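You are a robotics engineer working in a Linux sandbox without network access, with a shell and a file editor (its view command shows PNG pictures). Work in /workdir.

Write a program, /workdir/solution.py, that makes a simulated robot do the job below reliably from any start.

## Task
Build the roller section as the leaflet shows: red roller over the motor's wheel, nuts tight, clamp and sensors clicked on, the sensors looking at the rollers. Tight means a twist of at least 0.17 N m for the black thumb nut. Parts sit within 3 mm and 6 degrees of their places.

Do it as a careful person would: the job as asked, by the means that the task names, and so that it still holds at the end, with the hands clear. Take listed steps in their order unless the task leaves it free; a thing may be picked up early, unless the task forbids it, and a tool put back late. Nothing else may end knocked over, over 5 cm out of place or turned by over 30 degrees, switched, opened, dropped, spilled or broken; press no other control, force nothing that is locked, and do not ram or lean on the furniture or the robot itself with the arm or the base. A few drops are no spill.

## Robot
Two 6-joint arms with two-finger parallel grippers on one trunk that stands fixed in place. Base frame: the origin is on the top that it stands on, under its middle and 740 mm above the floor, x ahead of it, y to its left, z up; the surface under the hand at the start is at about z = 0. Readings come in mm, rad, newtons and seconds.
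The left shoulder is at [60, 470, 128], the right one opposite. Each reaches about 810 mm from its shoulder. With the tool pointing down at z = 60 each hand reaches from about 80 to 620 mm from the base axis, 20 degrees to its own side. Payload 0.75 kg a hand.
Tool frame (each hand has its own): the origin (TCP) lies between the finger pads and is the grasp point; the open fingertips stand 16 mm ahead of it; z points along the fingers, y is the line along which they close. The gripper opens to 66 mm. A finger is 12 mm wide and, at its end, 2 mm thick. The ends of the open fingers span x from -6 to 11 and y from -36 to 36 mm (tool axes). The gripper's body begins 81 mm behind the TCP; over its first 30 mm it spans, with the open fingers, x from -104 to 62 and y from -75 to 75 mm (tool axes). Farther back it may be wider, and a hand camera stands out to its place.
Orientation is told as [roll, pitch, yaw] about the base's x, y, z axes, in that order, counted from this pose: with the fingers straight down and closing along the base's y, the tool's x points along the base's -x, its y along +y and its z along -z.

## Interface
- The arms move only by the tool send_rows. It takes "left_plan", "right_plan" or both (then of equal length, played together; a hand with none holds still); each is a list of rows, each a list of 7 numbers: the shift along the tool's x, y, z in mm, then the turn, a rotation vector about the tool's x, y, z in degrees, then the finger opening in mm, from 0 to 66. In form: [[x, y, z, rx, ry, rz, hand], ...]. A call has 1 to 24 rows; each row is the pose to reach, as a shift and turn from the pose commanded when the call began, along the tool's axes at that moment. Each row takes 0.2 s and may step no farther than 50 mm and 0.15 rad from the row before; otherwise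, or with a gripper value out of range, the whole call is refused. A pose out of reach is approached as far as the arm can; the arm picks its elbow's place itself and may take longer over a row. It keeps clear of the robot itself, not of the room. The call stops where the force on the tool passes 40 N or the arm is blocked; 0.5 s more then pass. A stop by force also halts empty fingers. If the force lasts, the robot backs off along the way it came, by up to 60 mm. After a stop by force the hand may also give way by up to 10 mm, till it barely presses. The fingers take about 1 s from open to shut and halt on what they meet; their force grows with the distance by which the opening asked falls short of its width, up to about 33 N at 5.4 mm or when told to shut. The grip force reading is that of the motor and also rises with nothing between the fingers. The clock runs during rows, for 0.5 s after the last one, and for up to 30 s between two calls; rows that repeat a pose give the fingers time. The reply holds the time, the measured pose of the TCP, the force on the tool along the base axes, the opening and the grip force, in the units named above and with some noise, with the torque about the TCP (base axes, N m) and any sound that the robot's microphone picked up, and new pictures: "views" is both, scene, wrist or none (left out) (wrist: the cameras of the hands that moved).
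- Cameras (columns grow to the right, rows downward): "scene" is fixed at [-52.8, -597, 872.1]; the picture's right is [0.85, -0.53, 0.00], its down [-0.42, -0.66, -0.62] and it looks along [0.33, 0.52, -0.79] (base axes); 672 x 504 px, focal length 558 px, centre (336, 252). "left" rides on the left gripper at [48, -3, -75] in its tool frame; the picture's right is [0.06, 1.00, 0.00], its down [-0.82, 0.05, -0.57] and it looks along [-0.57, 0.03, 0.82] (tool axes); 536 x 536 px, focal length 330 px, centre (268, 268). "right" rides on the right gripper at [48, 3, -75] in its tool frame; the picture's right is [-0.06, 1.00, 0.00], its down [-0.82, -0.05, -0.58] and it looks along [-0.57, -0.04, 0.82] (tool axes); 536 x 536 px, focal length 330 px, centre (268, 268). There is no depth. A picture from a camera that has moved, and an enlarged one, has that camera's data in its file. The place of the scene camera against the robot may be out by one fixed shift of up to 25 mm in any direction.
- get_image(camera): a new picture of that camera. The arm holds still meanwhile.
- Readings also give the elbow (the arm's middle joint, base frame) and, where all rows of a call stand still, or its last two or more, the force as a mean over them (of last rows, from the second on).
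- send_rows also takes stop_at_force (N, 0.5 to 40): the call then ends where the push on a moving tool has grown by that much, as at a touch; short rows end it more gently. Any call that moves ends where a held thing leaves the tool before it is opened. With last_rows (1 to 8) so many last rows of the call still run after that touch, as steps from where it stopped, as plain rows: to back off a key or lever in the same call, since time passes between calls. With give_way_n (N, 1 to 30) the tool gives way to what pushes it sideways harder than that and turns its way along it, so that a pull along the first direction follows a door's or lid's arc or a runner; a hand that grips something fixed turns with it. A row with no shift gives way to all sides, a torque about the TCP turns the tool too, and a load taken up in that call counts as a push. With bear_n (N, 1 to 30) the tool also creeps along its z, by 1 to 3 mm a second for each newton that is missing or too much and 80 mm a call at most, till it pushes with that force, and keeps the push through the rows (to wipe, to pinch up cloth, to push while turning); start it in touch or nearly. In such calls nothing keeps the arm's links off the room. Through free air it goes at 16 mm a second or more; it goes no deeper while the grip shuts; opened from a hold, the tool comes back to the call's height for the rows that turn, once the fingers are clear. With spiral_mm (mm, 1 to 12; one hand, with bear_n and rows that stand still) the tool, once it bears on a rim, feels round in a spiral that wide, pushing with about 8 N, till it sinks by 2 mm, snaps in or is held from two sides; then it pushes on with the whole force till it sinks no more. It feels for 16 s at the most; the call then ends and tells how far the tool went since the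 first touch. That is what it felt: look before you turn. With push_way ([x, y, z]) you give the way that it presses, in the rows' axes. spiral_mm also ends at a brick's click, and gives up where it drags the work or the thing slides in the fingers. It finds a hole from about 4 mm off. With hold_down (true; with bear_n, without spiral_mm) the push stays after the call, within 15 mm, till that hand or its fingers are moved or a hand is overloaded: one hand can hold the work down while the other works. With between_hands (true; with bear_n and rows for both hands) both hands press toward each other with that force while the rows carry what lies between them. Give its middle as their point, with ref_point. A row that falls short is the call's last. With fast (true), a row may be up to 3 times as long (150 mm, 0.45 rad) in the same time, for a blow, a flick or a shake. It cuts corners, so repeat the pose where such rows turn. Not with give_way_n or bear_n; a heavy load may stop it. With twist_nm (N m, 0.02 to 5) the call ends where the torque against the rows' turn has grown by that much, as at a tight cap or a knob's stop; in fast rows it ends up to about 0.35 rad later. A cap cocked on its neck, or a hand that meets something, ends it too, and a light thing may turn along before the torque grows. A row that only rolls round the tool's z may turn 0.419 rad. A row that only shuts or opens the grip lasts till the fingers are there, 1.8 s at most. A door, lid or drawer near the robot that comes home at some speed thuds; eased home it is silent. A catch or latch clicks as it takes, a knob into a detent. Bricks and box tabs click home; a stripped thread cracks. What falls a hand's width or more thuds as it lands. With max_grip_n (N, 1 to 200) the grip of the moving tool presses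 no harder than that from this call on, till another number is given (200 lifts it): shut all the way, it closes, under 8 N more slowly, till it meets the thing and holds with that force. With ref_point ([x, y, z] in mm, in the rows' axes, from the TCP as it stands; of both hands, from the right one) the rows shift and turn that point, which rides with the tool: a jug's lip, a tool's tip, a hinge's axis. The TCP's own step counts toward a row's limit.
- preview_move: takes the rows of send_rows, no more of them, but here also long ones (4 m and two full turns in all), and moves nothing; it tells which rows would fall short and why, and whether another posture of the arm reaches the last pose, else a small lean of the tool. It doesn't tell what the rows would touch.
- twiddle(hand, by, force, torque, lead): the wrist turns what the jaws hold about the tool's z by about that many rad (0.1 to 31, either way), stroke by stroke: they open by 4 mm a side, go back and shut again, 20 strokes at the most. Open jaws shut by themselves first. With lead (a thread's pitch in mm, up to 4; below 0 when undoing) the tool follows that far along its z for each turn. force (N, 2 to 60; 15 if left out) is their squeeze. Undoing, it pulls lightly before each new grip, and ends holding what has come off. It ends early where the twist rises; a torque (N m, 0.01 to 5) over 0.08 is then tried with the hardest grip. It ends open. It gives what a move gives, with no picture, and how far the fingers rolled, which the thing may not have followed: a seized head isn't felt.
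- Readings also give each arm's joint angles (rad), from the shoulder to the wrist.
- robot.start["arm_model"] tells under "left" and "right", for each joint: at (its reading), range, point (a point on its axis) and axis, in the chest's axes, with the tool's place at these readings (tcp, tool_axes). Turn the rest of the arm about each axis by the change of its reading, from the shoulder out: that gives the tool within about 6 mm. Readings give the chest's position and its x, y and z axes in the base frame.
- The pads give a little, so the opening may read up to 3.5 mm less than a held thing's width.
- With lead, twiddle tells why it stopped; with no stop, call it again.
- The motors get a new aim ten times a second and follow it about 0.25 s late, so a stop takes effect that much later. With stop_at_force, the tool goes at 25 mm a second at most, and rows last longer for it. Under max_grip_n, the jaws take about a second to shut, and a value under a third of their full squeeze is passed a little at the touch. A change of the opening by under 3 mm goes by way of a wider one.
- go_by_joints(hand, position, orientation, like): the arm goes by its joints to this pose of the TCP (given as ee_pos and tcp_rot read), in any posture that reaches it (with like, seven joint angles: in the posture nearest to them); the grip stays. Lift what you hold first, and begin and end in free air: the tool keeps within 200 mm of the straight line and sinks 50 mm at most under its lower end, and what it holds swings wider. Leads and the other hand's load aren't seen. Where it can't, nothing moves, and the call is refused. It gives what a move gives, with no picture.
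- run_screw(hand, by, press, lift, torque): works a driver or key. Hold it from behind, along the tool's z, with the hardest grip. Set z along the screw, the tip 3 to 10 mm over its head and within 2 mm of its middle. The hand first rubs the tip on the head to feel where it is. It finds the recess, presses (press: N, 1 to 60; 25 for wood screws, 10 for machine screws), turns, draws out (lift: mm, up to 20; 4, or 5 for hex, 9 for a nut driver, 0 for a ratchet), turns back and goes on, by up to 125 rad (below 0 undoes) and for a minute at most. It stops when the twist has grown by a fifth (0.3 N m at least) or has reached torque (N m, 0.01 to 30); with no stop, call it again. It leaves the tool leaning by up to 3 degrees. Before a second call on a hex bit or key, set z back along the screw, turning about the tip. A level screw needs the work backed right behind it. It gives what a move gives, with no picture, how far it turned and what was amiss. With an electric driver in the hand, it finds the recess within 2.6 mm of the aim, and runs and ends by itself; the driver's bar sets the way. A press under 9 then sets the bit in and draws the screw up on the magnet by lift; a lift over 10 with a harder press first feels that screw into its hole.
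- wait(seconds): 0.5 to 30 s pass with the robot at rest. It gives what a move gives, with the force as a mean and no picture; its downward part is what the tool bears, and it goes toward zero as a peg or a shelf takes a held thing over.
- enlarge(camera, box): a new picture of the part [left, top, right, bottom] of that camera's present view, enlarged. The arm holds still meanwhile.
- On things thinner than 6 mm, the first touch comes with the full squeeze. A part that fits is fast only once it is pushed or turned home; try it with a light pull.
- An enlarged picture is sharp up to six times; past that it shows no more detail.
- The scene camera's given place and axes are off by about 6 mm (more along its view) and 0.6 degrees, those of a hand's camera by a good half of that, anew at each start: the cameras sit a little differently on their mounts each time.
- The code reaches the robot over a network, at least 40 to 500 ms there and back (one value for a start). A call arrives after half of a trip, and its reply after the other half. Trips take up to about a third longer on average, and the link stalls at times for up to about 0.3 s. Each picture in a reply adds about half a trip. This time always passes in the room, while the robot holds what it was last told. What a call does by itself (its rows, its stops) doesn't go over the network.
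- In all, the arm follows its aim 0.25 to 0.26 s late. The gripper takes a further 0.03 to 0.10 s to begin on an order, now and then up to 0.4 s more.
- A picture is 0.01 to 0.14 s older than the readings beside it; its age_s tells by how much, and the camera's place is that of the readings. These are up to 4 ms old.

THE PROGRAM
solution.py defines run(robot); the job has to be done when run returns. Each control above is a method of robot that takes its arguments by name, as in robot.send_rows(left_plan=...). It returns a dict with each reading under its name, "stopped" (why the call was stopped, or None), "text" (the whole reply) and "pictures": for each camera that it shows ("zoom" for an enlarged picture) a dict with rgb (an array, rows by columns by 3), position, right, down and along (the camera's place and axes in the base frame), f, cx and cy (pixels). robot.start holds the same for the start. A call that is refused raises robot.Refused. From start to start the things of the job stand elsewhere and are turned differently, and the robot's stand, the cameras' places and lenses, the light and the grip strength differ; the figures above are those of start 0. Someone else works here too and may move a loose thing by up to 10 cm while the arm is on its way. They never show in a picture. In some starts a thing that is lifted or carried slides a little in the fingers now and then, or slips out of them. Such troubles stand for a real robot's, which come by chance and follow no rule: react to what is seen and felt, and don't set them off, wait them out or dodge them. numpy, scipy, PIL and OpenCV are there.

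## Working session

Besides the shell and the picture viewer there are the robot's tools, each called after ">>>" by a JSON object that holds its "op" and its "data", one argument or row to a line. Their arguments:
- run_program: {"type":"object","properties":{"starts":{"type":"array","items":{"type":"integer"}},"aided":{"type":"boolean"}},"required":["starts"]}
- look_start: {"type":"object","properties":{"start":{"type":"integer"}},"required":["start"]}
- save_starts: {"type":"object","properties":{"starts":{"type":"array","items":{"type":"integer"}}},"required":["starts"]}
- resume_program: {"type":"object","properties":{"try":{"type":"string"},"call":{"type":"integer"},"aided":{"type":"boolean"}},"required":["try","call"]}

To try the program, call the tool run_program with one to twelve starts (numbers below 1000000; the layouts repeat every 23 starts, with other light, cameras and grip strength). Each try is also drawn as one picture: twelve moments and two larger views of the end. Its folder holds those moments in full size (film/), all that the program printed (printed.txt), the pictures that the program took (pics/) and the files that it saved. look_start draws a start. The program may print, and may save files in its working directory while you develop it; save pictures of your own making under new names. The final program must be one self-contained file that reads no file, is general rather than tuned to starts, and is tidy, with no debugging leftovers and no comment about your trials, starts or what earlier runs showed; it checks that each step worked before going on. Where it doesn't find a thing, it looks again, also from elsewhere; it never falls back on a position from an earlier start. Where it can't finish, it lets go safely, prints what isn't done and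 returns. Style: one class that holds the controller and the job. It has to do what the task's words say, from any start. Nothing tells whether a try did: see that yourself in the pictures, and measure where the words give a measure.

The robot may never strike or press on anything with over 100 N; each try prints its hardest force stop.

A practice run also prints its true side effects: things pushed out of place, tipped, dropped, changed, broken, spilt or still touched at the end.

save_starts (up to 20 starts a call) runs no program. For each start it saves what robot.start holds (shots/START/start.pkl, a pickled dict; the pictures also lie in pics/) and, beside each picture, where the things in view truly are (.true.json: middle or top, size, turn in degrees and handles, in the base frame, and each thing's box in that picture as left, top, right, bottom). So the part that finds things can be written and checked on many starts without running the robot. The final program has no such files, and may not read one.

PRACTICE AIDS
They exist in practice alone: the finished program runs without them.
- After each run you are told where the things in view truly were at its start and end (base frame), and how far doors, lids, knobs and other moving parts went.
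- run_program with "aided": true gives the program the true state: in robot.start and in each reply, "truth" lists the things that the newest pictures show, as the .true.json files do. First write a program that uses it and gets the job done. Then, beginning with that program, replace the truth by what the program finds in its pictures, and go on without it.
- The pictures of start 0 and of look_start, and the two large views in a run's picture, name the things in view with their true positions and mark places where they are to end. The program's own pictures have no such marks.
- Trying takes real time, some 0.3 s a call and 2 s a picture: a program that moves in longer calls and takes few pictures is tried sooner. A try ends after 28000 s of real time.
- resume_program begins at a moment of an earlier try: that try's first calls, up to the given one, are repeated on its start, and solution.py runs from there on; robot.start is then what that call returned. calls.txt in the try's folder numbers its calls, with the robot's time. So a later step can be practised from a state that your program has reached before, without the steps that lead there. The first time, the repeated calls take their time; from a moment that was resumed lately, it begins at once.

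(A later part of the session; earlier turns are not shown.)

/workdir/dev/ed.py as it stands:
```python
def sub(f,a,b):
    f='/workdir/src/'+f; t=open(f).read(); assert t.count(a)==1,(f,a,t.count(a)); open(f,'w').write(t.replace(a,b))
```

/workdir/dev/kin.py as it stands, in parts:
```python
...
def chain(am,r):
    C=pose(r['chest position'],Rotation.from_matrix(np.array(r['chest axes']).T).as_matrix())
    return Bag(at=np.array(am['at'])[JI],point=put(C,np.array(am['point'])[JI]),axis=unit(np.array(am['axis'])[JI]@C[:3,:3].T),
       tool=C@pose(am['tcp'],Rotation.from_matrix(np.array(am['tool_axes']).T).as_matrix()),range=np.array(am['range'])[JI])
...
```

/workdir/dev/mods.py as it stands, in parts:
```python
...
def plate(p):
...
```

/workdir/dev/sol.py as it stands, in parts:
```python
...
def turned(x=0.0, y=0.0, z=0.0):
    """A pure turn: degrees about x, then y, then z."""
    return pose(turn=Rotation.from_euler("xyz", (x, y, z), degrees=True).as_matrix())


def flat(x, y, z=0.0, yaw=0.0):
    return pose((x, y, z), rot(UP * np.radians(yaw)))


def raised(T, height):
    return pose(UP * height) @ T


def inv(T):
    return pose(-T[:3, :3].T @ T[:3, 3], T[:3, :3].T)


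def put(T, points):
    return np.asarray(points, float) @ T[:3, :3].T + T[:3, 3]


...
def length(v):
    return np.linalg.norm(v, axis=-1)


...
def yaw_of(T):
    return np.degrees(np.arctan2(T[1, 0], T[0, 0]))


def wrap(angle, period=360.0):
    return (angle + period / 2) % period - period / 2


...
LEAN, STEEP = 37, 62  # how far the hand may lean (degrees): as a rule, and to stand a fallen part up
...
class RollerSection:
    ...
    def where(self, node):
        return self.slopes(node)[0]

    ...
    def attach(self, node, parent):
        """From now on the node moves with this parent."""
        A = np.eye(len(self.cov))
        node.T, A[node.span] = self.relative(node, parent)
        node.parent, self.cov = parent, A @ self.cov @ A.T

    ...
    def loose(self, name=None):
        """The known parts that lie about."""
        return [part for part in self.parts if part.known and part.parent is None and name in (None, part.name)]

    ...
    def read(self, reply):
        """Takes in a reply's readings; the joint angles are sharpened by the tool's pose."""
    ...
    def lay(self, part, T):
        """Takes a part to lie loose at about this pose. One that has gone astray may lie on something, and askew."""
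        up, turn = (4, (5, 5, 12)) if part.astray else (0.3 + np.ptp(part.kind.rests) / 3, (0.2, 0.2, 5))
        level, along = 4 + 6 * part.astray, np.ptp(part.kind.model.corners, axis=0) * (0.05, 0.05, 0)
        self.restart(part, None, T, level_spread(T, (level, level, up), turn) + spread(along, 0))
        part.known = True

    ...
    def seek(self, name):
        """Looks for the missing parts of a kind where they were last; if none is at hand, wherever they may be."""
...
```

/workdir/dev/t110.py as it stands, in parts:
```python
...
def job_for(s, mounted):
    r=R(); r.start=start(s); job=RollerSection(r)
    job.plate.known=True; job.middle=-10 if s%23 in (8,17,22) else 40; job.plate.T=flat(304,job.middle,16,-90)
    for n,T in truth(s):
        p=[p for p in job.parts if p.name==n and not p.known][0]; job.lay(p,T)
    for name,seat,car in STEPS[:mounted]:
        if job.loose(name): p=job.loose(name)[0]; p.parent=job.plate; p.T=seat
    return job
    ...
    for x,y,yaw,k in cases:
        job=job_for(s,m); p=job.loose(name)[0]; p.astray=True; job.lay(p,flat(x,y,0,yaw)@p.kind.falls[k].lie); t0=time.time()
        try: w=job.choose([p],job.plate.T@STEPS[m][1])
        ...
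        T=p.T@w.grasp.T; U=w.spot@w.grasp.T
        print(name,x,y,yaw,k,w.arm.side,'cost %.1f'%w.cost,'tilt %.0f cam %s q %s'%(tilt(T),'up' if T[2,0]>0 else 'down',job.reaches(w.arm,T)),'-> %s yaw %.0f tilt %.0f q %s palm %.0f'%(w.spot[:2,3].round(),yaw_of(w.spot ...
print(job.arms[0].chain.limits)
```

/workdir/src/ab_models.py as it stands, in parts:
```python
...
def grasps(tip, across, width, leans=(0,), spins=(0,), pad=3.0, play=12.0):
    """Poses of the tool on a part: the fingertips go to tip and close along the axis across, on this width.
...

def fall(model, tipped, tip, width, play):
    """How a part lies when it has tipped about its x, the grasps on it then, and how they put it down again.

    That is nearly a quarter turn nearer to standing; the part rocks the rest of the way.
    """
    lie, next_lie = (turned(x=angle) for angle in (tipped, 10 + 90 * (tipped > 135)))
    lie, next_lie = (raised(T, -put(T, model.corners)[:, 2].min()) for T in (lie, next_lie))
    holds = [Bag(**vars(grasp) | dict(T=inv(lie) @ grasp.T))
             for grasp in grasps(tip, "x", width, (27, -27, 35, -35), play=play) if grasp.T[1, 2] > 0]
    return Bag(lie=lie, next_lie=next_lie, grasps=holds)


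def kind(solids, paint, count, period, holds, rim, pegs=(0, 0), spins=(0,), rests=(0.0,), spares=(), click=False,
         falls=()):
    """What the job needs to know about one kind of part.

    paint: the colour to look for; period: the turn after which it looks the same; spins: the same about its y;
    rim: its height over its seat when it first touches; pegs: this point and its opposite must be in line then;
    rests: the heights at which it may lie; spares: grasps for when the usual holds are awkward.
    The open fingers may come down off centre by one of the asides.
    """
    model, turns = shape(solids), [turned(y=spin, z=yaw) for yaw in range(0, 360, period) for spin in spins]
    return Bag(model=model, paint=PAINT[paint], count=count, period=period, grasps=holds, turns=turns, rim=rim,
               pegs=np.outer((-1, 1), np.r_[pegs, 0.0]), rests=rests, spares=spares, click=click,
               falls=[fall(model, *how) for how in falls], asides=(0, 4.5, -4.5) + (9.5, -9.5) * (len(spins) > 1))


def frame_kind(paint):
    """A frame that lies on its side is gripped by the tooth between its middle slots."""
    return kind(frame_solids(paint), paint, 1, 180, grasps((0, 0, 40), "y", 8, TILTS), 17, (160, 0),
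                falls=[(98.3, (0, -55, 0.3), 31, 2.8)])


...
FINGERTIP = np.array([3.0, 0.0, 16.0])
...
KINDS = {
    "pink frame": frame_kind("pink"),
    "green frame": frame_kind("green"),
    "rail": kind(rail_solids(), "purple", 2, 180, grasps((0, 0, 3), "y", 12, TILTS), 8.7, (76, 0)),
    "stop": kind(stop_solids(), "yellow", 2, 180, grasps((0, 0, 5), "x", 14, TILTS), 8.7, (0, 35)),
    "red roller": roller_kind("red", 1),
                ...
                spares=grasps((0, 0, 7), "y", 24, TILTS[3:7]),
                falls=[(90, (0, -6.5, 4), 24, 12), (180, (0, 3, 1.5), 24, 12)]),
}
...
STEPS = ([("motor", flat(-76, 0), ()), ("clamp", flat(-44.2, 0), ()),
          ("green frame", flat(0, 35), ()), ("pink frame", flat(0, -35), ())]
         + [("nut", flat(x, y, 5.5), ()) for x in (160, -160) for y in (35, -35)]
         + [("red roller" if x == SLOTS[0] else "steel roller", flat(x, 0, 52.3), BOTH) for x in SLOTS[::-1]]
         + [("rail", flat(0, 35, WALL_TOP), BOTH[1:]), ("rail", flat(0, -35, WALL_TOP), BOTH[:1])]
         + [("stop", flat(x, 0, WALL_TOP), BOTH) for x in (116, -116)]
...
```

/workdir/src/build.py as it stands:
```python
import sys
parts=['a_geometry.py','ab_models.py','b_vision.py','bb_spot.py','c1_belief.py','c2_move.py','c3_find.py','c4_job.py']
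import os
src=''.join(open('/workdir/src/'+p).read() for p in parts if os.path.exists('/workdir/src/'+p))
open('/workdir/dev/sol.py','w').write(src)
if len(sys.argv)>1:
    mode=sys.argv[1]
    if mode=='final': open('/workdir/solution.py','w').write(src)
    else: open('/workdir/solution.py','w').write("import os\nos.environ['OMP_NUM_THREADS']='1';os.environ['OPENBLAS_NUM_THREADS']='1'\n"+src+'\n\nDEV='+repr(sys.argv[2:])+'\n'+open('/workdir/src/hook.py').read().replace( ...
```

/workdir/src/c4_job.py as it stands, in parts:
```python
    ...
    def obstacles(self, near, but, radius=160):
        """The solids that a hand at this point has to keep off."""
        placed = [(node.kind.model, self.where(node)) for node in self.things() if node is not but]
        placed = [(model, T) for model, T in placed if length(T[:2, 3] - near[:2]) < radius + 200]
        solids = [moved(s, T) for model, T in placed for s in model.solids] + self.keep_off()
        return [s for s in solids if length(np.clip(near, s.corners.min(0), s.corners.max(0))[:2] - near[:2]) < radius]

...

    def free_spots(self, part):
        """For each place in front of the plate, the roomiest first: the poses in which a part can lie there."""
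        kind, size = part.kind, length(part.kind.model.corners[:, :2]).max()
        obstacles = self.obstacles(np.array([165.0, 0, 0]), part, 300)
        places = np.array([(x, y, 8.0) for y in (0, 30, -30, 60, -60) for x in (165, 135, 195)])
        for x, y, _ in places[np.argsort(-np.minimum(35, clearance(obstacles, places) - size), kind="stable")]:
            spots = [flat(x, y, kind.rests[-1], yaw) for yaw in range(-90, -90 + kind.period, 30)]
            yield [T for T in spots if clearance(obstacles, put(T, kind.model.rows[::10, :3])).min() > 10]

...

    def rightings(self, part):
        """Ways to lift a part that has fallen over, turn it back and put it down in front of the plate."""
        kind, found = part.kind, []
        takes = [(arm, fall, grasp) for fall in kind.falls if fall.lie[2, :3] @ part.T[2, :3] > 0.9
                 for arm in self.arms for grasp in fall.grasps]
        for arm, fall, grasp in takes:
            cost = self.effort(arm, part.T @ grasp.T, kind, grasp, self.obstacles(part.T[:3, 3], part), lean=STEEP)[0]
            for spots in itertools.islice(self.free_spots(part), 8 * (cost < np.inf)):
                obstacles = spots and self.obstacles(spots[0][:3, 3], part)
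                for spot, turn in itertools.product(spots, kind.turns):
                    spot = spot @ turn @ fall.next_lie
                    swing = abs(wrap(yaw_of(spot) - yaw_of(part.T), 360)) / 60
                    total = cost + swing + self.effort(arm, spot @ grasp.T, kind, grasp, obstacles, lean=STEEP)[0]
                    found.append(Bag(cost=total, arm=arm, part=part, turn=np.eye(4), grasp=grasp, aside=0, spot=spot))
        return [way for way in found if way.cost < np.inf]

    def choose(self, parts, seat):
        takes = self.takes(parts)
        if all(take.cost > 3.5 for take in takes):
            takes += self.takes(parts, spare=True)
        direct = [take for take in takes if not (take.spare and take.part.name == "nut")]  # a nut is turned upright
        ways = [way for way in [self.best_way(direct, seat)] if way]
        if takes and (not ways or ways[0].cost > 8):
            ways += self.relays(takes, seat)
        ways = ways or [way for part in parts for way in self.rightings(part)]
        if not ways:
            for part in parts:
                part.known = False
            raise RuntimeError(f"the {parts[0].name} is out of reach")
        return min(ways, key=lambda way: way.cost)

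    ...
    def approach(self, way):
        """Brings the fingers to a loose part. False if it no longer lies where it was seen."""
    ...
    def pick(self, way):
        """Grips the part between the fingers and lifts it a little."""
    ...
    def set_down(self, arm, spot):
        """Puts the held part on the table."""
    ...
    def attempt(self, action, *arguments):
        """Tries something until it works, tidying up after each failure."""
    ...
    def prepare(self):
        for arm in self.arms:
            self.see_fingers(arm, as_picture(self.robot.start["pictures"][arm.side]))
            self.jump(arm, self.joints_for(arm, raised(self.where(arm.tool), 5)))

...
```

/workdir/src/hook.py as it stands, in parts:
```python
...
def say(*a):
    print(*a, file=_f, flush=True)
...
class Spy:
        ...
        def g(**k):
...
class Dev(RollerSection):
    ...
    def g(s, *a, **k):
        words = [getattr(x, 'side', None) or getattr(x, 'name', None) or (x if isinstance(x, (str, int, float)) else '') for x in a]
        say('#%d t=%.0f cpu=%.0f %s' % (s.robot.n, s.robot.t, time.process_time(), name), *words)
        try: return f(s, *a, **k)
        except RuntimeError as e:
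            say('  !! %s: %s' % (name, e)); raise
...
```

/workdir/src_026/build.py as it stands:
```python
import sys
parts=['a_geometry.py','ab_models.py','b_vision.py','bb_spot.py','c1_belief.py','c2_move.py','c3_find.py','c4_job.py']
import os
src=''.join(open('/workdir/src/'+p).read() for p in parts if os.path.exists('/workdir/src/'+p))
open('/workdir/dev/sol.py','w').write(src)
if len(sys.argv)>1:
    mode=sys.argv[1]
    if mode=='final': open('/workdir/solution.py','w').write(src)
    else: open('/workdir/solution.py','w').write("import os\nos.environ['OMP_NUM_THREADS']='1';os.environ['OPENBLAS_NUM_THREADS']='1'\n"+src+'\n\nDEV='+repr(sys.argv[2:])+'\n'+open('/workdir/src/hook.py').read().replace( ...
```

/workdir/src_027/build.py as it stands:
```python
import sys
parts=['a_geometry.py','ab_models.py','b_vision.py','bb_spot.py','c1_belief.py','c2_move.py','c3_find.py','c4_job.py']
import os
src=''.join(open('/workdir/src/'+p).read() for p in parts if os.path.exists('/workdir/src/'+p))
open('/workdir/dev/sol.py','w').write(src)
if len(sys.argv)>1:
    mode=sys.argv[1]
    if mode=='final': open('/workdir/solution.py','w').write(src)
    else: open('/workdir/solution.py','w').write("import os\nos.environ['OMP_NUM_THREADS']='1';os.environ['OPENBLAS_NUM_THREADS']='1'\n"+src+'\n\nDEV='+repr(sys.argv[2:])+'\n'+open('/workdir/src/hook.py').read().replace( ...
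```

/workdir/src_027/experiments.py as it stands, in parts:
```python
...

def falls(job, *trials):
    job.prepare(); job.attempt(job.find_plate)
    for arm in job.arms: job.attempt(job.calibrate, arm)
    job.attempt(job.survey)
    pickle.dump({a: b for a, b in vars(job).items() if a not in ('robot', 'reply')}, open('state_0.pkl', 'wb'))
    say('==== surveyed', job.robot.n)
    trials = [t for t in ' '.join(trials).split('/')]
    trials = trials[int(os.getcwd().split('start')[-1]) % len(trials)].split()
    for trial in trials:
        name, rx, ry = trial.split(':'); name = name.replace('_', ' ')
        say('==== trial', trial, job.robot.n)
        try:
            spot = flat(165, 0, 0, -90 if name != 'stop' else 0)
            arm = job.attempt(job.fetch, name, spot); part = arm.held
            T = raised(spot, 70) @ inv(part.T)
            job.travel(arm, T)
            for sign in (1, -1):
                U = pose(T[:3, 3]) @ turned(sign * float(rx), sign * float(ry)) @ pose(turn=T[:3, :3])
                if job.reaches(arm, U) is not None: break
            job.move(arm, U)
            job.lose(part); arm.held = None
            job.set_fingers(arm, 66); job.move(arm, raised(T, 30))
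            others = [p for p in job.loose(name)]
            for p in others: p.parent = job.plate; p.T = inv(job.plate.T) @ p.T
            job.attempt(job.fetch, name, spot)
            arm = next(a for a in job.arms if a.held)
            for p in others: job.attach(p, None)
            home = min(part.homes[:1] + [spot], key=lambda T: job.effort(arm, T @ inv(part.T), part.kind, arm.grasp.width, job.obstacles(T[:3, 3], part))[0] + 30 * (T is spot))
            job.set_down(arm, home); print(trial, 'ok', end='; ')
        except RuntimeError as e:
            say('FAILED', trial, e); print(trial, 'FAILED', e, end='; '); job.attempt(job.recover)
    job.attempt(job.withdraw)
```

```bash
cd /workdir; cat > /tmp/e.py <<'EOF'
from ed import sub
t=open('/workdir/src/ab_models.py').read()
a=t.index('def fall('); b=t.index('def kind(')
open('/workdir/src/ab_models.py','w').write(t[:a]+'''def fall(model, tipped, rights, shifts):
    """How a part lies when it has tipped about its x, and grasps on it, told as if it had tipped by quarter turns.

    The shifts put it down as it lay. The rights put it down nearly a quarter turn back; it rocks the rest of the way.
    """
    lie, back = (turned(x=angle) for angle in (tipped, 10 + 90 * (tipped > 135)))
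    lie, back = (raised(T, -put(T, model.corners)[:, 2].min()) for T in (lie, back))
    laying = lambda grasp, T: Bag(**vars(grasp) | dict(T=turned(x=-90 * round(tipped / 90)) @ grasp.T, lays=T))
    return Bag(lie=lie, rights=[laying(grasp, back) for grasp in rights if grasp.T[1, 2] > 0],
               shifts=[laying(grasp, lie) for grasp in shifts])


'''+t[b:])
sub('ab_models.py','''    """A frame that lies on its side is gripped by the tooth between its middle slots."""
''','''    """A frame on its side is stood up by the tooth between its middle slots, and shifted by the edge of its foot."""
    tooth = grasps((0, -55.8, -4), "x", 31, (19, -19, 27, -27), play=2.8)
''')
sub('ab_models.py','falls=[(98.3, (0, -55, 0.3), 31, 2.8)])','falls=[(98.3, tooth, grasps((0, -2.75, 4.5), "y", 5.5))])')
sub('ab_models.py','''                falls=[(90, (0, -6.5, 4), 24, 12), (180, (0, 3, 1.5), 24, 12)]),''',
'''                falls=[(tipped, grasps((0, y + 3, z), "x", 24, (35, -35)), grasps((0, y, z), "x", 24))
                       for tipped, y, z in ((90, -9.5, -7), (180, 0, -13))]),''')
t=open('/workdir/src/c4_job.py').read()
a=t.index('    def rightings('); b=t.index('    def choose(')
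open('/workdir/src/c4_job.py','w').write(t[:a]+'''    def carries(self, part, T, holds):
        """Ways to lift a part that has fallen over and lies at T, and to put it down in front of the plate."""
        found = []
        for arm, grasp in itertools.product(self.arms, holds):
            effort = lambda at: self.effort(arm, at @ grasp.T, part.kind, grasp, self.obstacles(at[:3, 3], part),
                                            lean=STEEP)[0]
            cost = effort(T)
            for spot in itertools.chain(*self.free_spots(part, grasp.lays)) if cost < np.inf else ():
                swing = abs(wrap(yaw_of(spot) - yaw_of(T)))
                if swing < 100:
                    found.append(Bag(cost=cost + effort(spot) + swing / 60, arm=arm, part=part, turn=np.eye(4),
                                     grasp=grasp, aside=0, spot=spot))
        return sorted((way for way in found if way.cost < np.inf), key=lambda way: way.cost)

    def rightings(self, part):
        """Ways to stand a fallen part up or, failing those, to shift it to where that can be done."""
        for fall in part.kind.falls:
            if fall.lie[2, :3] @ part.T[2, :3] > 0.9:
                yield from self.carries(part, part.T, fall.rights)[:1]
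                for way in self.carries(part, part.T, fall.shifts)[:12]:
                    for onward in self.carries(part, way.spot, fall.rights)[:1]:
                        yield Bag(**vars(way) | dict(cost=way.cost + onward.cost))

'''+t[b:])
sub('c4_job.py','''    def free_spots(self, part):
        """For each place in front of the plate, the roomiest first: the poses in which a part can lie there."""
        kind, size = part.kind, length(part.kind.model.corners[:, :2]).max()
''','''    def free_spots(self, part, tipped=None):
        """For each place in front of the plate, the roomiest first: the poses in which a part can lie there."""
        kind, size = part.kind, length(part.kind.model.corners[:, :2]).max()
        lie, period = (flat(0, 0, kind.rests[-1]), kind.period) if tipped is None else (tipped, 360)
''')
sub('c4_job.py','[flat(x, y, kind.rests[-1], yaw) for yaw in range(-90, -90 + kind.period, 30)]','[flat(x, y, 0, yaw) @ lie for yaw in range(-90, period - 90, 30)]')
EOF
PYTHONPATH=/workdir/dev python /tmp/e.py; cd src; python build.py; cd ../dev; python - <<'EOF'
t=open('t110.py').read()
t=t.replace("job=job_for(s,m); p=job.loose(name)[0];","job=job_for(s,m); p=([p for p in job.parts if p.name==name and p.parent is None])[0];")
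t=t.replace("'-> %s yaw %.0f","'RIGHT' if w.spot[2,2]>p.T[2,2]+.3 else 'shift','-> %s yaw %.0f")
open('t110.py','w').write(t)
EOF
timeout 400 python t110.py
```

```text
pink frame 462 238 -94 0 left cost 14.0 tilt 8 cam down q [ 0.56  0.41  1.68 -0.09  0.93 -1.03] shift -> [195.  60.] yaw -90 tilt 8 q [ 1.33  0.38  1.72 -0.17  1.01 -0.15] palm 99 3.9s
pink frame 462 238 86 0 left cost 10.1 tilt 8 cam down q [ 0.5   0.6   1.35  0.06  1.32 -1.16] shift -> [135.   0.] yaw 90 tilt 8 q [ 1.34  0.56  1.42  0.15  1.2  -0.29] palm 99 45.7s
pink frame 440 200 -80 0 left cost 14.3 tilt 8 cam down q [ 0.68  0.44  1.63 -0.13  0.98 -0.65] shift -> [195.  60.] yaw -90 tilt 8 q [ 1.33  0.38  1.72 -0.17  1.01 -0.15] palm 99 3.9s
pink frame 200 100 -90 0 left cost 6.0 tilt 27 cam up q [ 1.62  0.31  2.   -0.6   0.95 -1.14] RIGHT -> [135.   0.] yaw -90 tilt 61 q [ 1.08  0.82  1.18  0.9   1.74 -2.19] palm 51 7.7s
pink frame 150 0 90 0 right cost 6.5 tilt 27 cam up q [1.09 0.77 1.17 0.42 1.45 0.98] RIGHT -> [195.  60.] yaw 90 tilt 61 q [ 1.65  0.82  1.19 -1.08  1.43  1.99] palm 51 49.7s
green frame 470 -140 -90 0 right cost 6.6 tilt 35 cam down q [ 0.96  0.42  1.86 -0.87  0.67  1.61] RIGHT -> [135.   0.] yaw -90 tilt 53 q [1.1  0.77 1.21 0.8  1.67 0.97] palm 28 4.6s
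green frame 440 -140 90 0 right cost 7.2 tilt 8 cam down q [ 0.68  0.73  1.13  0.09  1.41 -0.92] shift -> [135.   0.] yaw 90 tilt 8 q [ 1.34  0.56  1.42  0.15  1.2  -0.29] palm 99 32.0s
green frame 430 -100 100 0 right cost 7.9 tilt 8 cam down q [ 0.75  0.82  0.95  0.08  1.49 -1.  ] shift -> [135.   0.] yaw 90 tilt 8 q [ 1.34  0.56  1.42  0.15  1.2  -0.29] palm 99 33.3s
green frame 470 -60 -90 0 right cost 9.8 tilt 35 cam down q [ 1.05  0.6   1.54 -0.75  0.82  1.53] RIGHT -> [135.   0.] yaw -90 tilt 53 q [1.1  0.77 1.21 0.8  1.67 0.97] palm 28 4.8s
nut 400 -250 0 0 right cost 4.9 tilt 0 cam down q [ 0.56  0.34  1.84 -0.    0.96 -1.01] shift -> [135.  60.] yaw 0 tilt 0 q [ 1.43  0.72  1.16 -0.    1.26 -0.14] palm 99 11.4s
nut 400 -250 0 1 right cost 4.9 tilt 0 cam down q [ 0.58  0.36  1.82 -0.    0.97 -0.99] shift -> [135.  60.] yaw 0 tilt 0 q [ 1.43  0.76  1.09 -0.    1.28 -0.14] palm 96 11.6s
nut 400 -250 60 0 right cost 5.6 tilt 35 cam up q [0.33 0.62 1.49 0.45 1.47 0.7 ] RIGHT -> [195.  60.] yaw 90 tilt 45 q [ 1.59  0.81  1.2  -0.83  1.27  1.91] palm 32 13.0s
nut 400 -250 60 1 right cost 5.5 tilt 35 cam up q [0.34 0.61 1.52 0.46 1.45 0.7 ] RIGHT -> [195.  60.] yaw 90 tilt 45 q [ 1.58  0.81  1.2  -0.83  1.27  1.9 ] palm 34 24.3s
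nut 400 -250 120 0 right cost 11.2 tilt 0 cam down q [0.57 0.38 1.77 0.   0.99 0.05] shift -> [195. -60.] yaw 120 tilt 0 q [1.23 0.44 1.66 0.   1.04 0.71] palm 99 5.4s
nut 400 -250 120 1 right cost 5.3 tilt 0 cam down q [0.57 0.36 1.82 0.   0.97 0.05] shift -> [135. -60.] yaw 150 tilt 0 q [1.39 0.39 1.76 0.   0.99 0.34] palm 96 19.7s
nut 400 -250 180 0 right cost 5.2 tilt 0 cam down q [ 0.6   0.36  1.79 -0.    0.98 -0.97] shift -> [135. -60.] yaw 180 tilt 0 q [ 1.39  0.41  1.72 -0.    1.01 -0.18] palm 99 10.4s
nut 400 -250 180 1 right cost 5.0 tilt 0 cam down q [ 0.58  0.36  1.82 -0.    0.97 -0.99] shift -> [165. -60.] yaw 180 tilt 0 q [ 1.32  0.41  1.73 -0.    1.   -0.25] palm 96 12.2s
nut 400 -250 240 0 right cost 6.3 tilt 35 cam up q [ 0.9   0.32  2.03 -0.83  0.88 -1.14] RIGHT -> [135.  60.] yaw -150 tilt 45 q [ 1.22  0.53  1.75  1.15  0.64 -1.77] palm 32 13.9s
nut 400 -250 240 1 right cost 6.3 tilt 35 cam up q [ 0.88  0.33  2.03 -0.84  0.87 -1.15] RIGHT -> [135.  60.] yaw -150 tilt 45 q [ 1.23  0.53  1.74  1.14  0.64 -1.74] palm 34 9.4s
nut 400 -250 300 0 right cost 6.0 tilt 0 cam down q [0.57 0.33 1.85 0.   0.96 0.05] shift -> [195.   0.] yaw -60 tilt 0 q [1.3  0.57 1.44 0.   1.13 0.78] palm 99 11.7s
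nut 400 -250 300 1 right cost 5.8 tilt 0 cam down q [0.57 0.36 1.82 0.   0.97 0.05] shift -> [195.   0.] yaw -60 tilt 0 q [1.29 0.6  1.4  0.   1.14 0.76] palm 96 9.6s
nut 180 0 30 0 left cost 5.4 tilt 0 cam down q [1.31 0.61 1.36 0.   1.17 0.27] shift -> [135.  60.] yaw 30 tilt 0 q [1.38 0.41 1.72 0.   1.01 0.33] palm 99 16.2s
nut 430 100 30 0 left cost 5.5 tilt 0 cam down q [ 0.79  0.75  1.11 -0.    1.28 -0.26] shift -> [135.  60.] yaw 30 tilt 0 q [1.38 0.41 1.72 0.   1.01 0.33] palm 99 11.6s
[[-3.05  3.05]
 [-1.82  1.22]
 [ 0.03  3.11]
 [-3.05  3.05]
 [-1.83  2.2 ]
 [-3.05  3.05]]
```

```bash
cd /workdir; cat > /tmp/e.py <<'EOF'
from ed import sub
t=open('/workdir/src/c4_job.py').read()
a=t.index('    def rightings('); b=t.index('    def choose(')
open('/workdir/src/c4_job.py','w').write(t[:a]+'''    def rightings(self, part):
        """Ways to stand a fallen part up or, unless one is easy, to shift it to where that can be done."""
        found = []
        for fall in (fall for fall in part.kind.falls if fall.lie[2, :3] @ part.T[2, :3] > 0.9):
            found += self.carries(part, part.T, fall.rights)[:1]
            for way in self.carries(part, part.T, fall.shifts)[:10]:
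                if any(other.cost < 8 + 5 * (other.grasp.lays is fall.lie) for other in found):
                    break
                for onward in self.carries(part, way.spot, fall.rights)[:1]:
                    found.append(Bag(**vars(way) | dict(cost=way.cost + onward.cost + 1)))
        return found

'''+t[b:])
t=open('/workdir/src/experiments.py').read()
t=t[:t.index('def falls(')]+'''def falls(job, *trials):
    global TRIES
    job.prepare(); job.attempt(job.find_plate)
    for arm in job.arms: job.attempt(job.calibrate, arm)
    job.attempt(job.survey)
    TRIES = 3
    say('==== surveyed', job.robot.n)
    trials = [t for t in ' '.join(trials).split('/')]
    trials = trials[int(os.getcwd().split('start')[-1]) % len(trials)].split()
    for trial in trials:
        name, angle = trial.split(':'); name = name.replace('_', ' '); angle = float(angle)
        say('==== trial', trial, job.robot.n)
        kind = KINDS[name]
        lie = lambda a: raised(turned(x=a), -put(turned(x=a), kind.model.corners)[:, 2].min())
        try:
            if 'frame' in name:
                k = 2 + (name[0] == 'p')
                seat = job.plate.T @ STEPS[k][1]
                arm = job.attempt(job.fetch, name, seat); part = arm.held
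                home = part.homes[0]
                job.set_down(arm, flat(home[0, 3] - 12 * (angle > 0), home[1, 3], 0, wrap(yaw_of(job.where(part)) + 90, 180) - 90) @ lie(-angle) @ turned(z=180 * (yaw_of(job.where(part)) > 0)))
                say('==== tipped', job.robot.n)
                job.done = k
                job.attempt(job.mount, *STEPS[k])
            else:
                part = job.loose(name)[0]
                others = [p for p in job.loose(name) if p is not part]
                for p in others: p.parent = job.plate; p.T = inv(job.plate.T) @ p.T
                for stage in range(1 + (angle > 100)):
                    if stage: job.seek(name)
                    holds = [Bag(**vars(g) | dict(T=turned(x=-90 * stage) @ g.T, lays=lie(80 + 90 * stage))) for g in grasps((0, -11 * stage, 6 - 13 * stage), 'x', 24, (35, -35)) if g.T[1, 2] < 0]
                    ways = [w for turn in (kind.turns if not stage else [np.eye(4)]) for w in job.carries(part, part.T @ turn, holds)[:1] if vars(w).update(turn=turn) is None]
                    way = min(ways, key=lambda w: w.cost)
                    if not job.approach(way): raise RuntimeError('approach')
                    job.pick(way); job.set_down(way.arm, way.spot)
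                say('==== tipped', job.robot.n)
                arm = job.attempt(job.fetch, name, job.plate.T @ STEPS[4][1])
                for p in others: job.attach(p, None)
                job.set_down(arm, part.homes[0])
            print(trial, 'ok', end='; ')
        except RuntimeError as e:
            say('FAILED', trial, e); print(trial, 'FAILED', e, end='; '); job.attempt(job.recover)
    job.attempt(job.withdraw)
'''
open('/workdir/src/experiments.py','w').write(t)
EOF
PYTHONPATH=/workdir/dev python /tmp/e.py; cd src; python build.py dev falls pink_frame:35 / pink_frame:-35 / green_frame:35 / green_frame:-35 / nut:90 / nut:180; cd ../dev; python - <<'EOF'
from tools import *
kind=KINDS['pink frame']
lie = lambda a: raised(turned(x=a), -put(turned(x=a), kind.model.corners)[:, 2].min())
for angle in (35,-35): print(angle,(flat(0,0,0,-90)@lie(-angle))[:3,2])
print([g.T[:3,2] for g in kind.falls[0].rights], [put(g.T,FINGERTIP) for g in kind.falls[0].rights+kind.falls[0].shifts])
for f in KINDS['nut'].falls: print([ (put(f.lie@g.T,FINGERTIP),(f.lie@g.T)[:3,2]) for g in f.rights+f.shifts])
EOF
```

```text
35 [0.57 0.   0.82]
-35 [-0.57 -0.    0.82]
[array([ 0.  , -0.95, -0.33]), array([ 0.  , -0.89, -0.45]), array([ 0.  , -0.95, -0.33]), array([ 0.  , -0.89, -0.45])] [array([ 0.  , -2.37, 55.8 ]), array([ 0.  , -1.73, 55.8 ]), array([ 0.  , -2.37, 55.8 ]), array([ 0.  , -1.73, 55.8 ]), array([0.  , 4.5 , 2.75]), array([0.  , 4.5 , 2.75])]
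[(array([ 0. , -6.5,  7.8]), array([ 0.  ,  0.57, -0.82])), (array([ 0. , -6.5,  7.8]), array([ 0.  ,  0.57, -0.82])), (array([ 0.  , -9.5 ,  4.93]), array([ 0.,  0., -1.])), (array([ 0.  , -9.5 ,  4.93]), array([ 0.,  0., -1.]))]
[(array([0.  , 3.  , 4.89]), array([ 0.  ,  0.57, -0.82])), (array([0.  , 3.  , 4.89]), array([ 0.  ,  0.57, -0.82])), (array([0.  , 0.  , 2.02]), array([ 0.,  0., -1.])), (array([0.  , 0.  , 2.02]), array([ 0.,  0., -1.]))]
```

```bash
cd /workdir; cat > /tmp/e.py <<'EOF'
from ed import sub
sub('experiments.py',"name, angle = trial.split(':'); name = name.replace('_', ' '); angle = float(angle)\n        say('==== trial', trial, job.robot.n)\n        kind","name, angle, *front = trial.split(':'); name = name.replace('_', ' '); angle = float(angle)\n        say('==== trial', trial, job.robot.n)\n        kind")
sub('experiments.py',"home = part.homes[0]\n","home = flat(150, 30 * arm.sign) if front else part.homes[0]\n")
sub('experiments.py',"home[0, 3] - 12 * (angle > 0)","home[0, 3]")
EOF
PYTHONPATH=/workdir/dev python /tmp/e.py; cd src; python build.py dev falls pink_frame:-35 / pink_frame:35 / green_frame:-35 / green_frame:35:front / nut:90 / nut:180 / pink_frame:35:front / nut:90; python -c "import ast;ast.parse(open('/workdir/solution.py').read())"
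```

```text
(no output)
```

>>> {"op": "run_program", "data": {
  "starts": [0,1,2,3,4,5,6,7]
}}

```text
start 0: the program ran to its end; ended at 296 s after 134 calls; force stops 0; side effects: none; picture: runs/028_start0/film.png
truly, at the start (base frame, mm): gear motor middle [176.0, -264.0, 20.0], turned -73.0 degrees; pink side frame middle [488.0, 209.0, 35.0], turned -88.0 degrees; green side frame middle [471.0, -161.0, 35.0], turned -92.0 degrees; red drive roller middle [329.0, 386.0, 15.0], turned -105.0 degrees; steel roller middle [246.0, 461.0, 15.0], turned -105.0 degrees; steel roller middle [233.0, 413.0, 15.0], turned -105.0 degrees; steel roller middle [219.0, 365.0, 15.0], turned -105.0 degrees; steel roller middle [342.0, 434.0, 15.0], turned -105.0 degrees; steel roller middle [316.0, 338.0, 15.0], turned -105.0 degrees; guide rail middle [276.0, 269.0, 6.0], turned -8.0 degrees; end stop middle [497.0, 509.0, 9.0], turned -93.0 degrees; guide rail middle [320.0, -181.0, 6.0], turned -7.0 degrees; end stop middle [503.0, -376.0, 9.0], turned -95.0 degrees; motor clamp middle [208.0, -378.0, 18.0], turned -110.0 degrees; black thumb nut middle [417.0, -237.0, 8.0], turned 81.0 degrees; black thumb nut middle [401.0, -285.0, 8.0], turned 60.0 degrees
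truly, at the end (base frame, mm): gear motor middle [176.0, -264.0, 20.0], turned -73.0 degrees; pink side frame middle [269.0, 41.0, 51.0], turned -90.0 degrees; green side frame middle [471.0, -161.0, 35.0], turned -92.0 degrees; red drive roller middle [329.0, 386.0, 15.0], turned -105.0 degrees; steel roller middle [246.0, 461.0, 15.0], turned -105.0 degrees; steel roller middle [233.0, 413.0, 15.0], turned -105.0 degrees; steel roller middle [219.0, 365.0, 15.0], turned -105.0 degrees; steel roller middle [342.0, 434.0, 15.0], turned -105.0 degrees; steel roller middle [316.0, 338.0, 15.0], turned -105.0 degrees; guide rail middle [276.0, 269.0, 6.0], turned -8.0 degrees; end stop middle [497.0, 509.0, 9.0], turned -93.0 degrees; guide rail middle [320.0, -181.0, 6.0], turned -7.0 degrees; end stop middle [503.0, -376.0, 9.0], turned -95.0 degrees; motor clamp middle [208.0, -378.0, 18.0], turned -110.0 degrees; black thumb nut middle [417.0, -237.0, 8.0], turned 81.0 degrees; black thumb nut middle [401.0, -285.0, 8.0], turned 60.0 degrees
[3 the pink frame has slid too ]
Trying again, as the pink frame has slid too far in the fingers.
pink_frame:-35 ok;

start 1: the program ran to its end; ended at 283 s after 128 calls; force stops 0; side effects: none; picture: runs/028_start1/film.png
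truly, at the start (base frame, mm): gear motor middle [148.0, -254.0, 20.0], turned -118.0 degrees; pink side frame middle [476.0, 222.0, 35.0], turned -91.0 degrees; green side frame middle [470.0, -182.0, 35.0], turned -89.0 degrees; red drive roller middle [325.0, 456.0, 15.0], turned -76.0 degrees; steel roller middle [216.0, 481.0, 15.0], turned -76.0 degrees; steel roller middle [228.0, 432.0, 15.0], turned -76.0 degrees; steel roller middle [240.0, 384.0, 15.0], turned -76.0 degrees; steel roller middle [314.0, 504.0, 15.0], turned -76.0 degrees; steel roller middle [337.0, 407.0, 15.0], turned -76.0 degrees; guide rail middle [247.0, 266.0, 6.0], turned -9.0 degrees; end stop middle [616.0, 410.0, 9.0], turned -98.0 degrees; guide rail middle [334.0, -221.0, 6.0], turned 4.0 degrees; end stop middle [614.0, -299.0, 9.0], turned -81.0 degrees; motor clamp middle [331.0, -437.0, 18.0], turned -124.0 degrees; black thumb nut middle [408.0, -278.0, 8.0], turned 118.0 degrees; black thumb nut middle [343.0, -372.0, 8.0], turned 67.0 degrees
truly, at the end (base frame, mm): gear motor middle [148.0, -254.0, 20.0], turned -118.0 degrees; pink side frame middle [270.0, 40.0, 51.0], turned -90.0 degrees; green side frame middle [470.0, -182.0, 35.0], turned -89.0 degrees; red drive roller middle [325.0, 456.0, 15.0], turned -76.0 degrees; steel roller middle [216.0, 481.0, 15.0], turned -76.0 degrees; steel roller middle [228.0, 432.0, 15.0], turned -76.0 degrees; steel roller middle [240.0, 384.0, 15.0], turned -76.0 degrees; steel roller middle [314.0, 504.0, 15.0], turned -76.0 degrees; steel roller middle [337.0, 407.0, 15.0], turned -76.0 degrees; guide rail middle [247.0, 266.0, 6.0], turned -9.0 degrees; end stop middle [616.0, 410.0, 9.0], turned -98.0 degrees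; guide rail middle [334.0, -221.0, 6.0], turned 4.0 degrees; end stop middle [614.0, -299.0, 9.0], turned -81.0 degrees; motor clamp middle [331.0, -437.0, 18.0], turned -124.0 degrees; black thumb nut middle [408.0, -278.0, 8.0], turned 118.0 degrees; black thumb nut middle [343.0, -372.0, 8.0], turned 67.0 degrees
pink_frame:35 ok;

start 2: the program ran to its end; ended at 272 s after 125 calls; force stops 0; side effects: none; picture: runs/028_start2/film.png
truly, at the start (base frame, mm): gear motor middle [128.0, -186.0, 20.0], turned -103.0 degrees; pink side frame middle [489.0, 214.0, 35.0], turned -91.0 degrees; green side frame middle [481.0, -171.0, 35.0], turned -94.0 degrees; red drive roller middle [350.0, 447.0, 15.0], turned -77.0 degrees; steel roller middle [242.0, 473.0, 15.0], turned -77.0 degrees; steel roller middle [253.0, 424.0, 15.0], turned -77.0 degrees; steel roller middle [264.0, 375.0, 15.0], turned -77.0 degrees; steel roller middle [339.0, 496.0, 15.0], turned -77.0 degrees; steel roller middle [362.0, 398.0, 15.0], turned -77.0 degrees; guide rail middle [298.0, 267.0, 6.0], turned -2.0 degrees; guide rail middle [309.0, -184.0, 6.0], turned 0.0 degrees; end stop middle [420.0, -426.0, 9.0], turned -88.0 degrees; black thumb nut middle [424.0, -223.0, 8.0], turned 67.0 degrees; black thumb nut middle [315.0, -338.0, 8.0], turned 68.0 degrees; black thumb nut middle [216.0, -267.0, 8.0], turned 113.0 degrees; end sensor middle [265.0, -246.0, 14.0], turned -93.0 degrees
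truly, at the end (base frame, mm): gear motor middle [128.0, -186.0, 20.0], turned -103.0 degrees; pink side frame middle [489.0, 214.0, 35.0], turned -91.0 degrees; green side frame middle [341.0, 40.0, 51.0], turned -90.0 degrees; red drive roller middle [350.0, 447.0, 15.0], turned -77.0 degrees; steel roller middle [242.0, 473.0, 15.0], turned -77.0 degrees; steel roller middle [253.0, 424.0, 15.0], turned -77.0 degrees; steel roller middle [264.0, 375.0, 15.0], turned -77.0 degrees; steel roller middle [339.0, 496.0, 15.0], turned -77.0 degrees; steel roller middle [362.0, 398.0, 15.0], turned -77.0 degrees; guide rail middle [298.0, 267.0, 6.0], turned -2.0 degrees; end stop middle [512.0, 433.0, 9.0], turned -69.0 degrees; guide rail middle [309.0, -184.0, 6.0], turned 0.0 degrees; end stop middle [420.0, -426.0, 9.0], turned -88.0 degrees; motor clamp middle [308.0, -410.0, 18.0], turned -106.0 degrees; black thumb nut middle [424.0, -223.0, 8.0], turned 67.0 degrees; black thumb nut middle [424.0, -277.0, 8.0], turned 65.0 degrees
green_frame:-35 ok;

start 3: the program ran to its end; ended at 475 s after 188 calls; force stops 2, the hardest at 50 N; side effects: none; picture: runs/028_start3/film.png
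truly, at the start (base frame, mm): gear motor middle [153.0, -186.0, 20.0], turned -72.0 degrees; pink side frame middle [472.0, 263.0, 35.0], turned -92.0 degrees; green side frame middle [474.0, -126.0, 35.0], turned -93.0 degrees; red drive roller middle [355.0, 437.0, 15.0], turned -62.0 degrees; steel roller middle [243.0, 435.0, 15.0], turned -62.0 degrees; steel roller middle [266.0, 391.0, 15.0], turned -62.0 degrees; steel roller middle [290.0, 346.0, 15.0], turned -62.0 degrees; steel roller middle [332.0, 481.0, 15.0], turned -62.0 degrees; steel roller middle [378.0, 393.0, 15.0], turned -62.0 degrees; guide rail middle [302.0, 283.0, 6.0], turned -1.0 degrees; end stop middle [589.0, 463.0, 9.0], turned -74.0 degrees; guide rail middle [321.0, -194.0, 6.0], turned -1.0 degrees; end stop middle [521.0, -343.0, 9.0], turned -118.0 degrees; black thumb nut middle [392.0, -243.0, 8.0], turned 106.0 degrees; black thumb nut middle [445.0, -342.0, 8.0], turned 80.0 degrees; black thumb nut middle [423.0, -421.0, 8.0], turned 110.0 degrees
truly, at the end (base frame, mm): gear motor middle [152.0, -187.0, 20.0], turned -73.0 degrees; pink side frame middle [472.0, 263.0, 35.0], turned -92.0 degrees; green side frame middle [167.0, 62.0, 8.0], turned -89.0 degrees; red drive roller middle [355.0, 437.0, 15.0], turned -62.0 degrees; steel roller middle [243.0, 435.0, 15.0], turned -62.0 degrees; steel roller middle [266.0, 391.0, 15.0], turned -62.0 degrees; steel roller middle [290.0, 346.0, 15.0], turned -62.0 degrees; steel roller middle [332.0, 481.0, 15.0], turned -62.0 degrees; steel roller middle [378.0, 393.0, 15.0], turned -62.0 degrees; guide rail middle [302.0, 283.0, 6.0], turned -1.0 degrees; end stop middle [589.0, 463.0, 9.0], turned -74.0 degrees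; guide rail middle [321.0, -194.0, 6.0], turned -1.0 degrees; end stop middle [521.0, -343.0, 9.0], turned -118.0 degrees; motor clamp middle [230.0, -403.0, 18.0], turned -121.0 degrees; black thumb nut middle [392.0, -243.0, 8.0], turned 106.0 degrees; black thumb nut middle [445.0, -342.0, 8.0], turned 80.0 degrees
[2 the right arm didn't get the]
Trying again, as the right arm didn't get there: stopped in row 3 (right hand): the force on the tool passed its limit at 40 N (the readings are from after the stop); the commanded pose is now the measured one.
[2 the left arm didn't get ther]
Trying again, as the left arm didn't get there: stopped in row 6 (left hand): the force on the tool passed its limit at 50 N (the readings are from after the stop); the commanded pose is now the measured one.
[2 the green frame can't be pic]
green_frame:35:front FAILED the green frame can't be picked up;

start 4: the program ran to its end; ended at 416 s after 158 calls; force stops 0; side effects: none; picture: runs/028_start4/film.png
truly, at the start (base frame, mm): gear motor middle [152.0, -233.0, 20.0], turned -73.0 degrees; pink side frame middle [484.0, 265.0, 35.0], turned -93.0 degrees; green side frame middle [483.0, -147.0, 35.0], turned -93.0 degrees; red drive roller middle [348.0, 426.0, 15.0], turned -84.0 degrees; steel roller middle [243.0, 465.0, 15.0], turned -84.0 degrees; steel roller middle [248.0, 415.0, 15.0], turned -84.0 degrees; steel roller middle [254.0, 366.0, 15.0], turned -84.0 degrees; steel roller middle [342.0, 476.0, 15.0], turned -84.0 degrees; steel roller middle [353.0, 377.0, 15.0], turned -84.0 degrees; guide rail middle [301.0, 267.0, 6.0], turned 8.0 degrees; end stop middle [480.0, 520.0, 9.0], turned -70.0 degrees; guide rail middle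 [304.0, -226.0, 6.0], turned -3.0 degrees; end stop middle [593.0, -294.0, 9.0], turned -100.0 degrees; motor clamp middle [301.0, -420.0, 18.0], turned -62.0 degrees; black thumb nut middle [345.0, -175.0, 8.0], turned 92.0 degrees; black thumb nut middle [301.0, -354.0, 8.0], turned 86.0 degrees
truly, at the end (base frame, mm): gear motor middle [152.0, -233.0, 20.0], turned -73.0 degrees; pink side frame middle [484.0, 265.0, 35.0], turned -93.0 degrees; green side frame middle [483.0, -147.0, 35.0], turned -93.0 degrees; red drive roller middle [348.0, 426.0, 15.0], turned -84.0 degrees; steel roller middle [243.0, 465.0, 15.0], turned -84.0 degrees; steel roller middle [248.0, 415.0, 15.0], turned -84.0 degrees; steel roller middle [254.0, 366.0, 15.0], turned -84.0 degrees; steel roller middle [342.0, 476.0, 15.0], turned -84.0 degrees; steel roller middle [353.0, 377.0, 15.0], turned -84.0 degrees; guide rail middle [301.0, 267.0, 6.0], turned 8.0 degrees; guide rail middle [304.0, -226.0, 6.0], turned -3.0 degrees; end stop middle [593.0, -294.0, 9.0], turned -100.0 degrees; motor clamp middle [301.0, -420.0, 18.0], turned -62.0 degrees; black thumb nut middle [345.0, -175.0, 8.0], turned 92.0 degrees; black thumb nut middle [302.0, -354.0, 8.0], turned -94.0 degrees; black thumb nut middle [392.0, -375.0, 8.0], turned 63.0 degrees
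nut:90 ok;

start 5: the program ran to its end; ended at 605 s after 240 calls; force stops 1, the hardest at 40 N; side effects: none; picture: runs/028_start5/film.png
truly, at the start (base frame, mm): gear motor middle [137.0, -203.0, 20.0], turned -86.0 degrees; pink side frame middle [473.0, 214.0, 35.0], turned -87.0 degrees; green side frame middle [476.0, -171.0, 35.0], turned -92.0 degrees; red drive roller middle [337.0, 407.0, 15.0], turned -78.0 degrees; steel roller middle [229.0, 435.0, 15.0], turned -78.0 degrees; steel roller middle [240.0, 386.0, 15.0], turned -78.0 degrees; steel roller middle [250.0, 337.0, 15.0], turned -78.0 degrees; steel roller middle [327.0, 456.0, 15.0], turned -78.0 degrees; steel roller middle [348.0, 358.0, 15.0], turned -78.0 degrees; guide rail middle [330.0, 266.0, 6.0], turned 4.0 degrees; end stop middle [505.0, 490.0, 9.0], turned -56.0 degrees; guide rail middle [303.0, -205.0, 6.0], turned -12.0 degrees; end stop middle [466.0, -407.0, 9.0], turned -93.0 degrees; black thumb nut middle [328.0, -312.0, 8.0], turned 77.0 degrees; black thumb nut middle [389.0, -282.0, 8.0], turned 81.0 degrees; black thumb nut middle [389.0, -333.0, 8.0], turned 103.0 degrees
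truly, at the end (base frame, mm): gear motor middle [137.0, -203.0, 20.0], turned -86.0 degrees; pink side frame middle [473.0, 214.0, 35.0], turned -87.0 degrees; green side frame middle [476.0, -171.0, 35.0], turned -92.0 degrees; red drive roller middle [337.0, 407.0, 15.0], turned -78.0 degrees; steel roller middle [229.0, 435.0, 15.0], turned -78.0 degrees; steel roller middle [240.0, 386.0, 15.0], turned -78.0 degrees; steel roller middle [250.0, 337.0, 15.0], turned -78.0 degrees; steel roller middle [327.0, 456.0, 15.0], turned -78.0 degrees; steel roller middle [348.0, 358.0, 15.0], turned -78.0 degrees; guide rail middle [330.0, 266.0, 6.0], turned 4.0 degrees; end stop middle [505.0, 490.0, 9.0], turned -56.0 degrees; guide rail middle [303.0, -205.0, 6.0], turned -12.0 degrees; end stop middle [466.0, -407.0, 9.0], turned -93.0 degrees; motor clamp middle [280.0, -412.0, 18.0], turned -119.0 degrees; black thumb nut middle [327.0, -313.0, 8.0], turned -163.0 degrees; black thumb nut middle [389.0, -282.0, 8.0], turned 81.0 degrees
Trying again, as the right arm didn't get there: stopped in row 5 (right hand): the force on the tool passed its limit at 40 N (the readings are from after the stop); the commanded pose is now the measured one.
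nut:180 ok;

start 6: the program ran to its end; ended at 265 s after 115 calls; force stops 0; side effects: none; picture: runs/028_start6/film.png
truly, at the start (base frame, mm): gear motor middle [175.0, -300.0, 20.0], turned -103.0 degrees; pink side frame middle [474.0, 238.0, 35.0], turned -91.0 degrees; green side frame middle [467.0, -139.0, 35.0], turned -90.0 degrees; red drive roller middle [337.0, 399.0, 15.0], turned -114.0 degrees; steel roller middle [266.0, 485.0, 15.0], turned -114.0 degrees; steel roller middle [246.0, 440.0, 15.0], turned -114.0 degrees; steel roller middle [225.0, 394.0, 15.0], turned -114.0 degrees; steel roller middle [357.0, 445.0, 15.0], turned -114.0 degrees; steel roller middle [317.0, 353.0, 15.0], turned -114.0 degrees; guide rail middle [302.0, 263.0, 6.0], turned 1.0 degrees; end stop middle [577.0, 377.0, 9.0], turned -54.0 degrees; guide rail middle [308.0, -220.0, 6.0], turned 5.0 degrees; end stop middle [613.0, -352.0, 9.0], turned -124.0 degrees; motor clamp middle [267.0, -412.0, 18.0], turned -94.0 degrees; black thumb nut middle [422.0, -285.0, 8.0], turned 90.0 degrees; black thumb nut middle [522.0, -263.0, 8.0], turned 83.0 degrees
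truly, at the end (base frame, mm): gear motor middle [175.0, -300.0, 20.0], turned -103.0 degrees; pink side frame middle [270.0, 41.0, 51.0], turned -90.0 degrees; green side frame middle [467.0, -139.0, 35.0], turned -90.0 degrees; red drive roller middle [337.0, 399.0, 15.0], turned -114.0 degrees; steel roller middle [266.0, 485.0, 15.0], turned -114.0 degrees; steel roller middle [246.0, 440.0, 15.0], turned -114.0 degrees; steel roller middle [225.0, 394.0, 15.0], turned -114.0 degrees; steel roller middle [357.0, 445.0, 15.0], turned -114.0 degrees; steel roller middle [317.0, 353.0, 15.0], turned -114.0 degrees; guide rail middle [302.0, 263.0, 6.0], turned 1.0 degrees; end stop middle [577.0, 377.0, 9.0], turned -54.0 degrees; guide rail middle [308.0, -220.0, 6.0], turned 5.0 degrees; end stop middle [613.0, -352.0, 9.0], turned -124.0 degrees; motor clamp middle [267.0, -412.0, 18.0], turned -94.0 degrees; black thumb nut middle [422.0, -285.0, 8.0], turned 90.0 degrees; black thumb nut middle [522.0, -263.0, 8.0], turned 83.0 degrees
pink_frame:35:front ok;

start 7: the program ran to its end; ended at 190 s after 67 calls; force stops 0; side effects: none; picture: runs/028_start7/film.png
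truly, at the start (base frame, mm): gear motor middle [210.0, -302.0, 20.0], turned -95.0 degrees; pink side frame middle [473.0, 236.0, 35.0], turned -92.0 degrees; green side frame middle [472.0, -143.0, 35.0], turned -88.0 degrees; red drive roller middle [369.0, 386.0, 15.0], turned -112.0 degrees; steel roller middle [295.0, 470.0, 15.0], turned -112.0 degrees; steel roller middle [276.0, 424.0, 15.0], turned -112.0 degrees; steel roller middle [257.0, 377.0, 15.0], turned -112.0 degrees; steel roller middle [388.0, 432.0, 15.0], turned -112.0 degrees; steel roller middle [350.0, 339.0, 15.0], turned -112.0 degrees; guide rail middle [297.0, 270.0, 6.0], turned -6.0 degrees; end stop middle [530.0, 495.0, 9.0], turned -127.0 degrees; guide rail middle [235.0, -206.0, 6.0], turned -2.0 degrees; end stop middle [460.0, -414.0, 9.0], turned -50.0 degrees; motor clamp middle [261.0, -424.0, 18.0], turned -84.0 degrees; black thumb nut middle [418.0, -246.0, 8.0], turned 103.0 degrees; black thumb nut middle [414.0, -327.0, 8.0], turned 79.0 degrees
truly, at the end (base frame, mm): gear motor middle [210.0, -302.0, 20.0], turned -95.0 degrees; pink side frame middle [473.0, 236.0, 35.0], turned -92.0 degrees; green side frame middle [472.0, -143.0, 35.0], turned -88.0 degrees; red drive roller middle [369.0, 386.0, 15.0], turned -112.0 degrees; steel roller middle [295.0, 470.0, 15.0], turned -112.0 degrees; steel roller middle [276.0, 424.0, 15.0], turned -112.0 degrees; steel roller middle [257.0, 377.0, 15.0], turned -112.0 degrees; steel roller middle [388.0, 432.0, 15.0], turned -112.0 degrees; steel roller middle [350.0, 339.0, 15.0], turned -112.0 degrees; guide rail middle [297.0, 270.0, 6.0], turned -6.0 degrees; end stop middle [530.0, 495.0, 9.0], turned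 -127.0 degrees; guide rail middle [235.0, -206.0, 6.0], turned -2.0 degrees; end stop middle [460.0, -414.0, 9.0], turned -50.0 degrees; motor clamp middle [261.0, -424.0, 18.0], turned -84.0 degrees; black thumb nut middle [418.0, -246.0, 8.0], turned 103.0 degrees; black thumb nut middle [414.0, -327.0, 8.0], turned 79.0 degrees
nut:90 FAILED approach;
```

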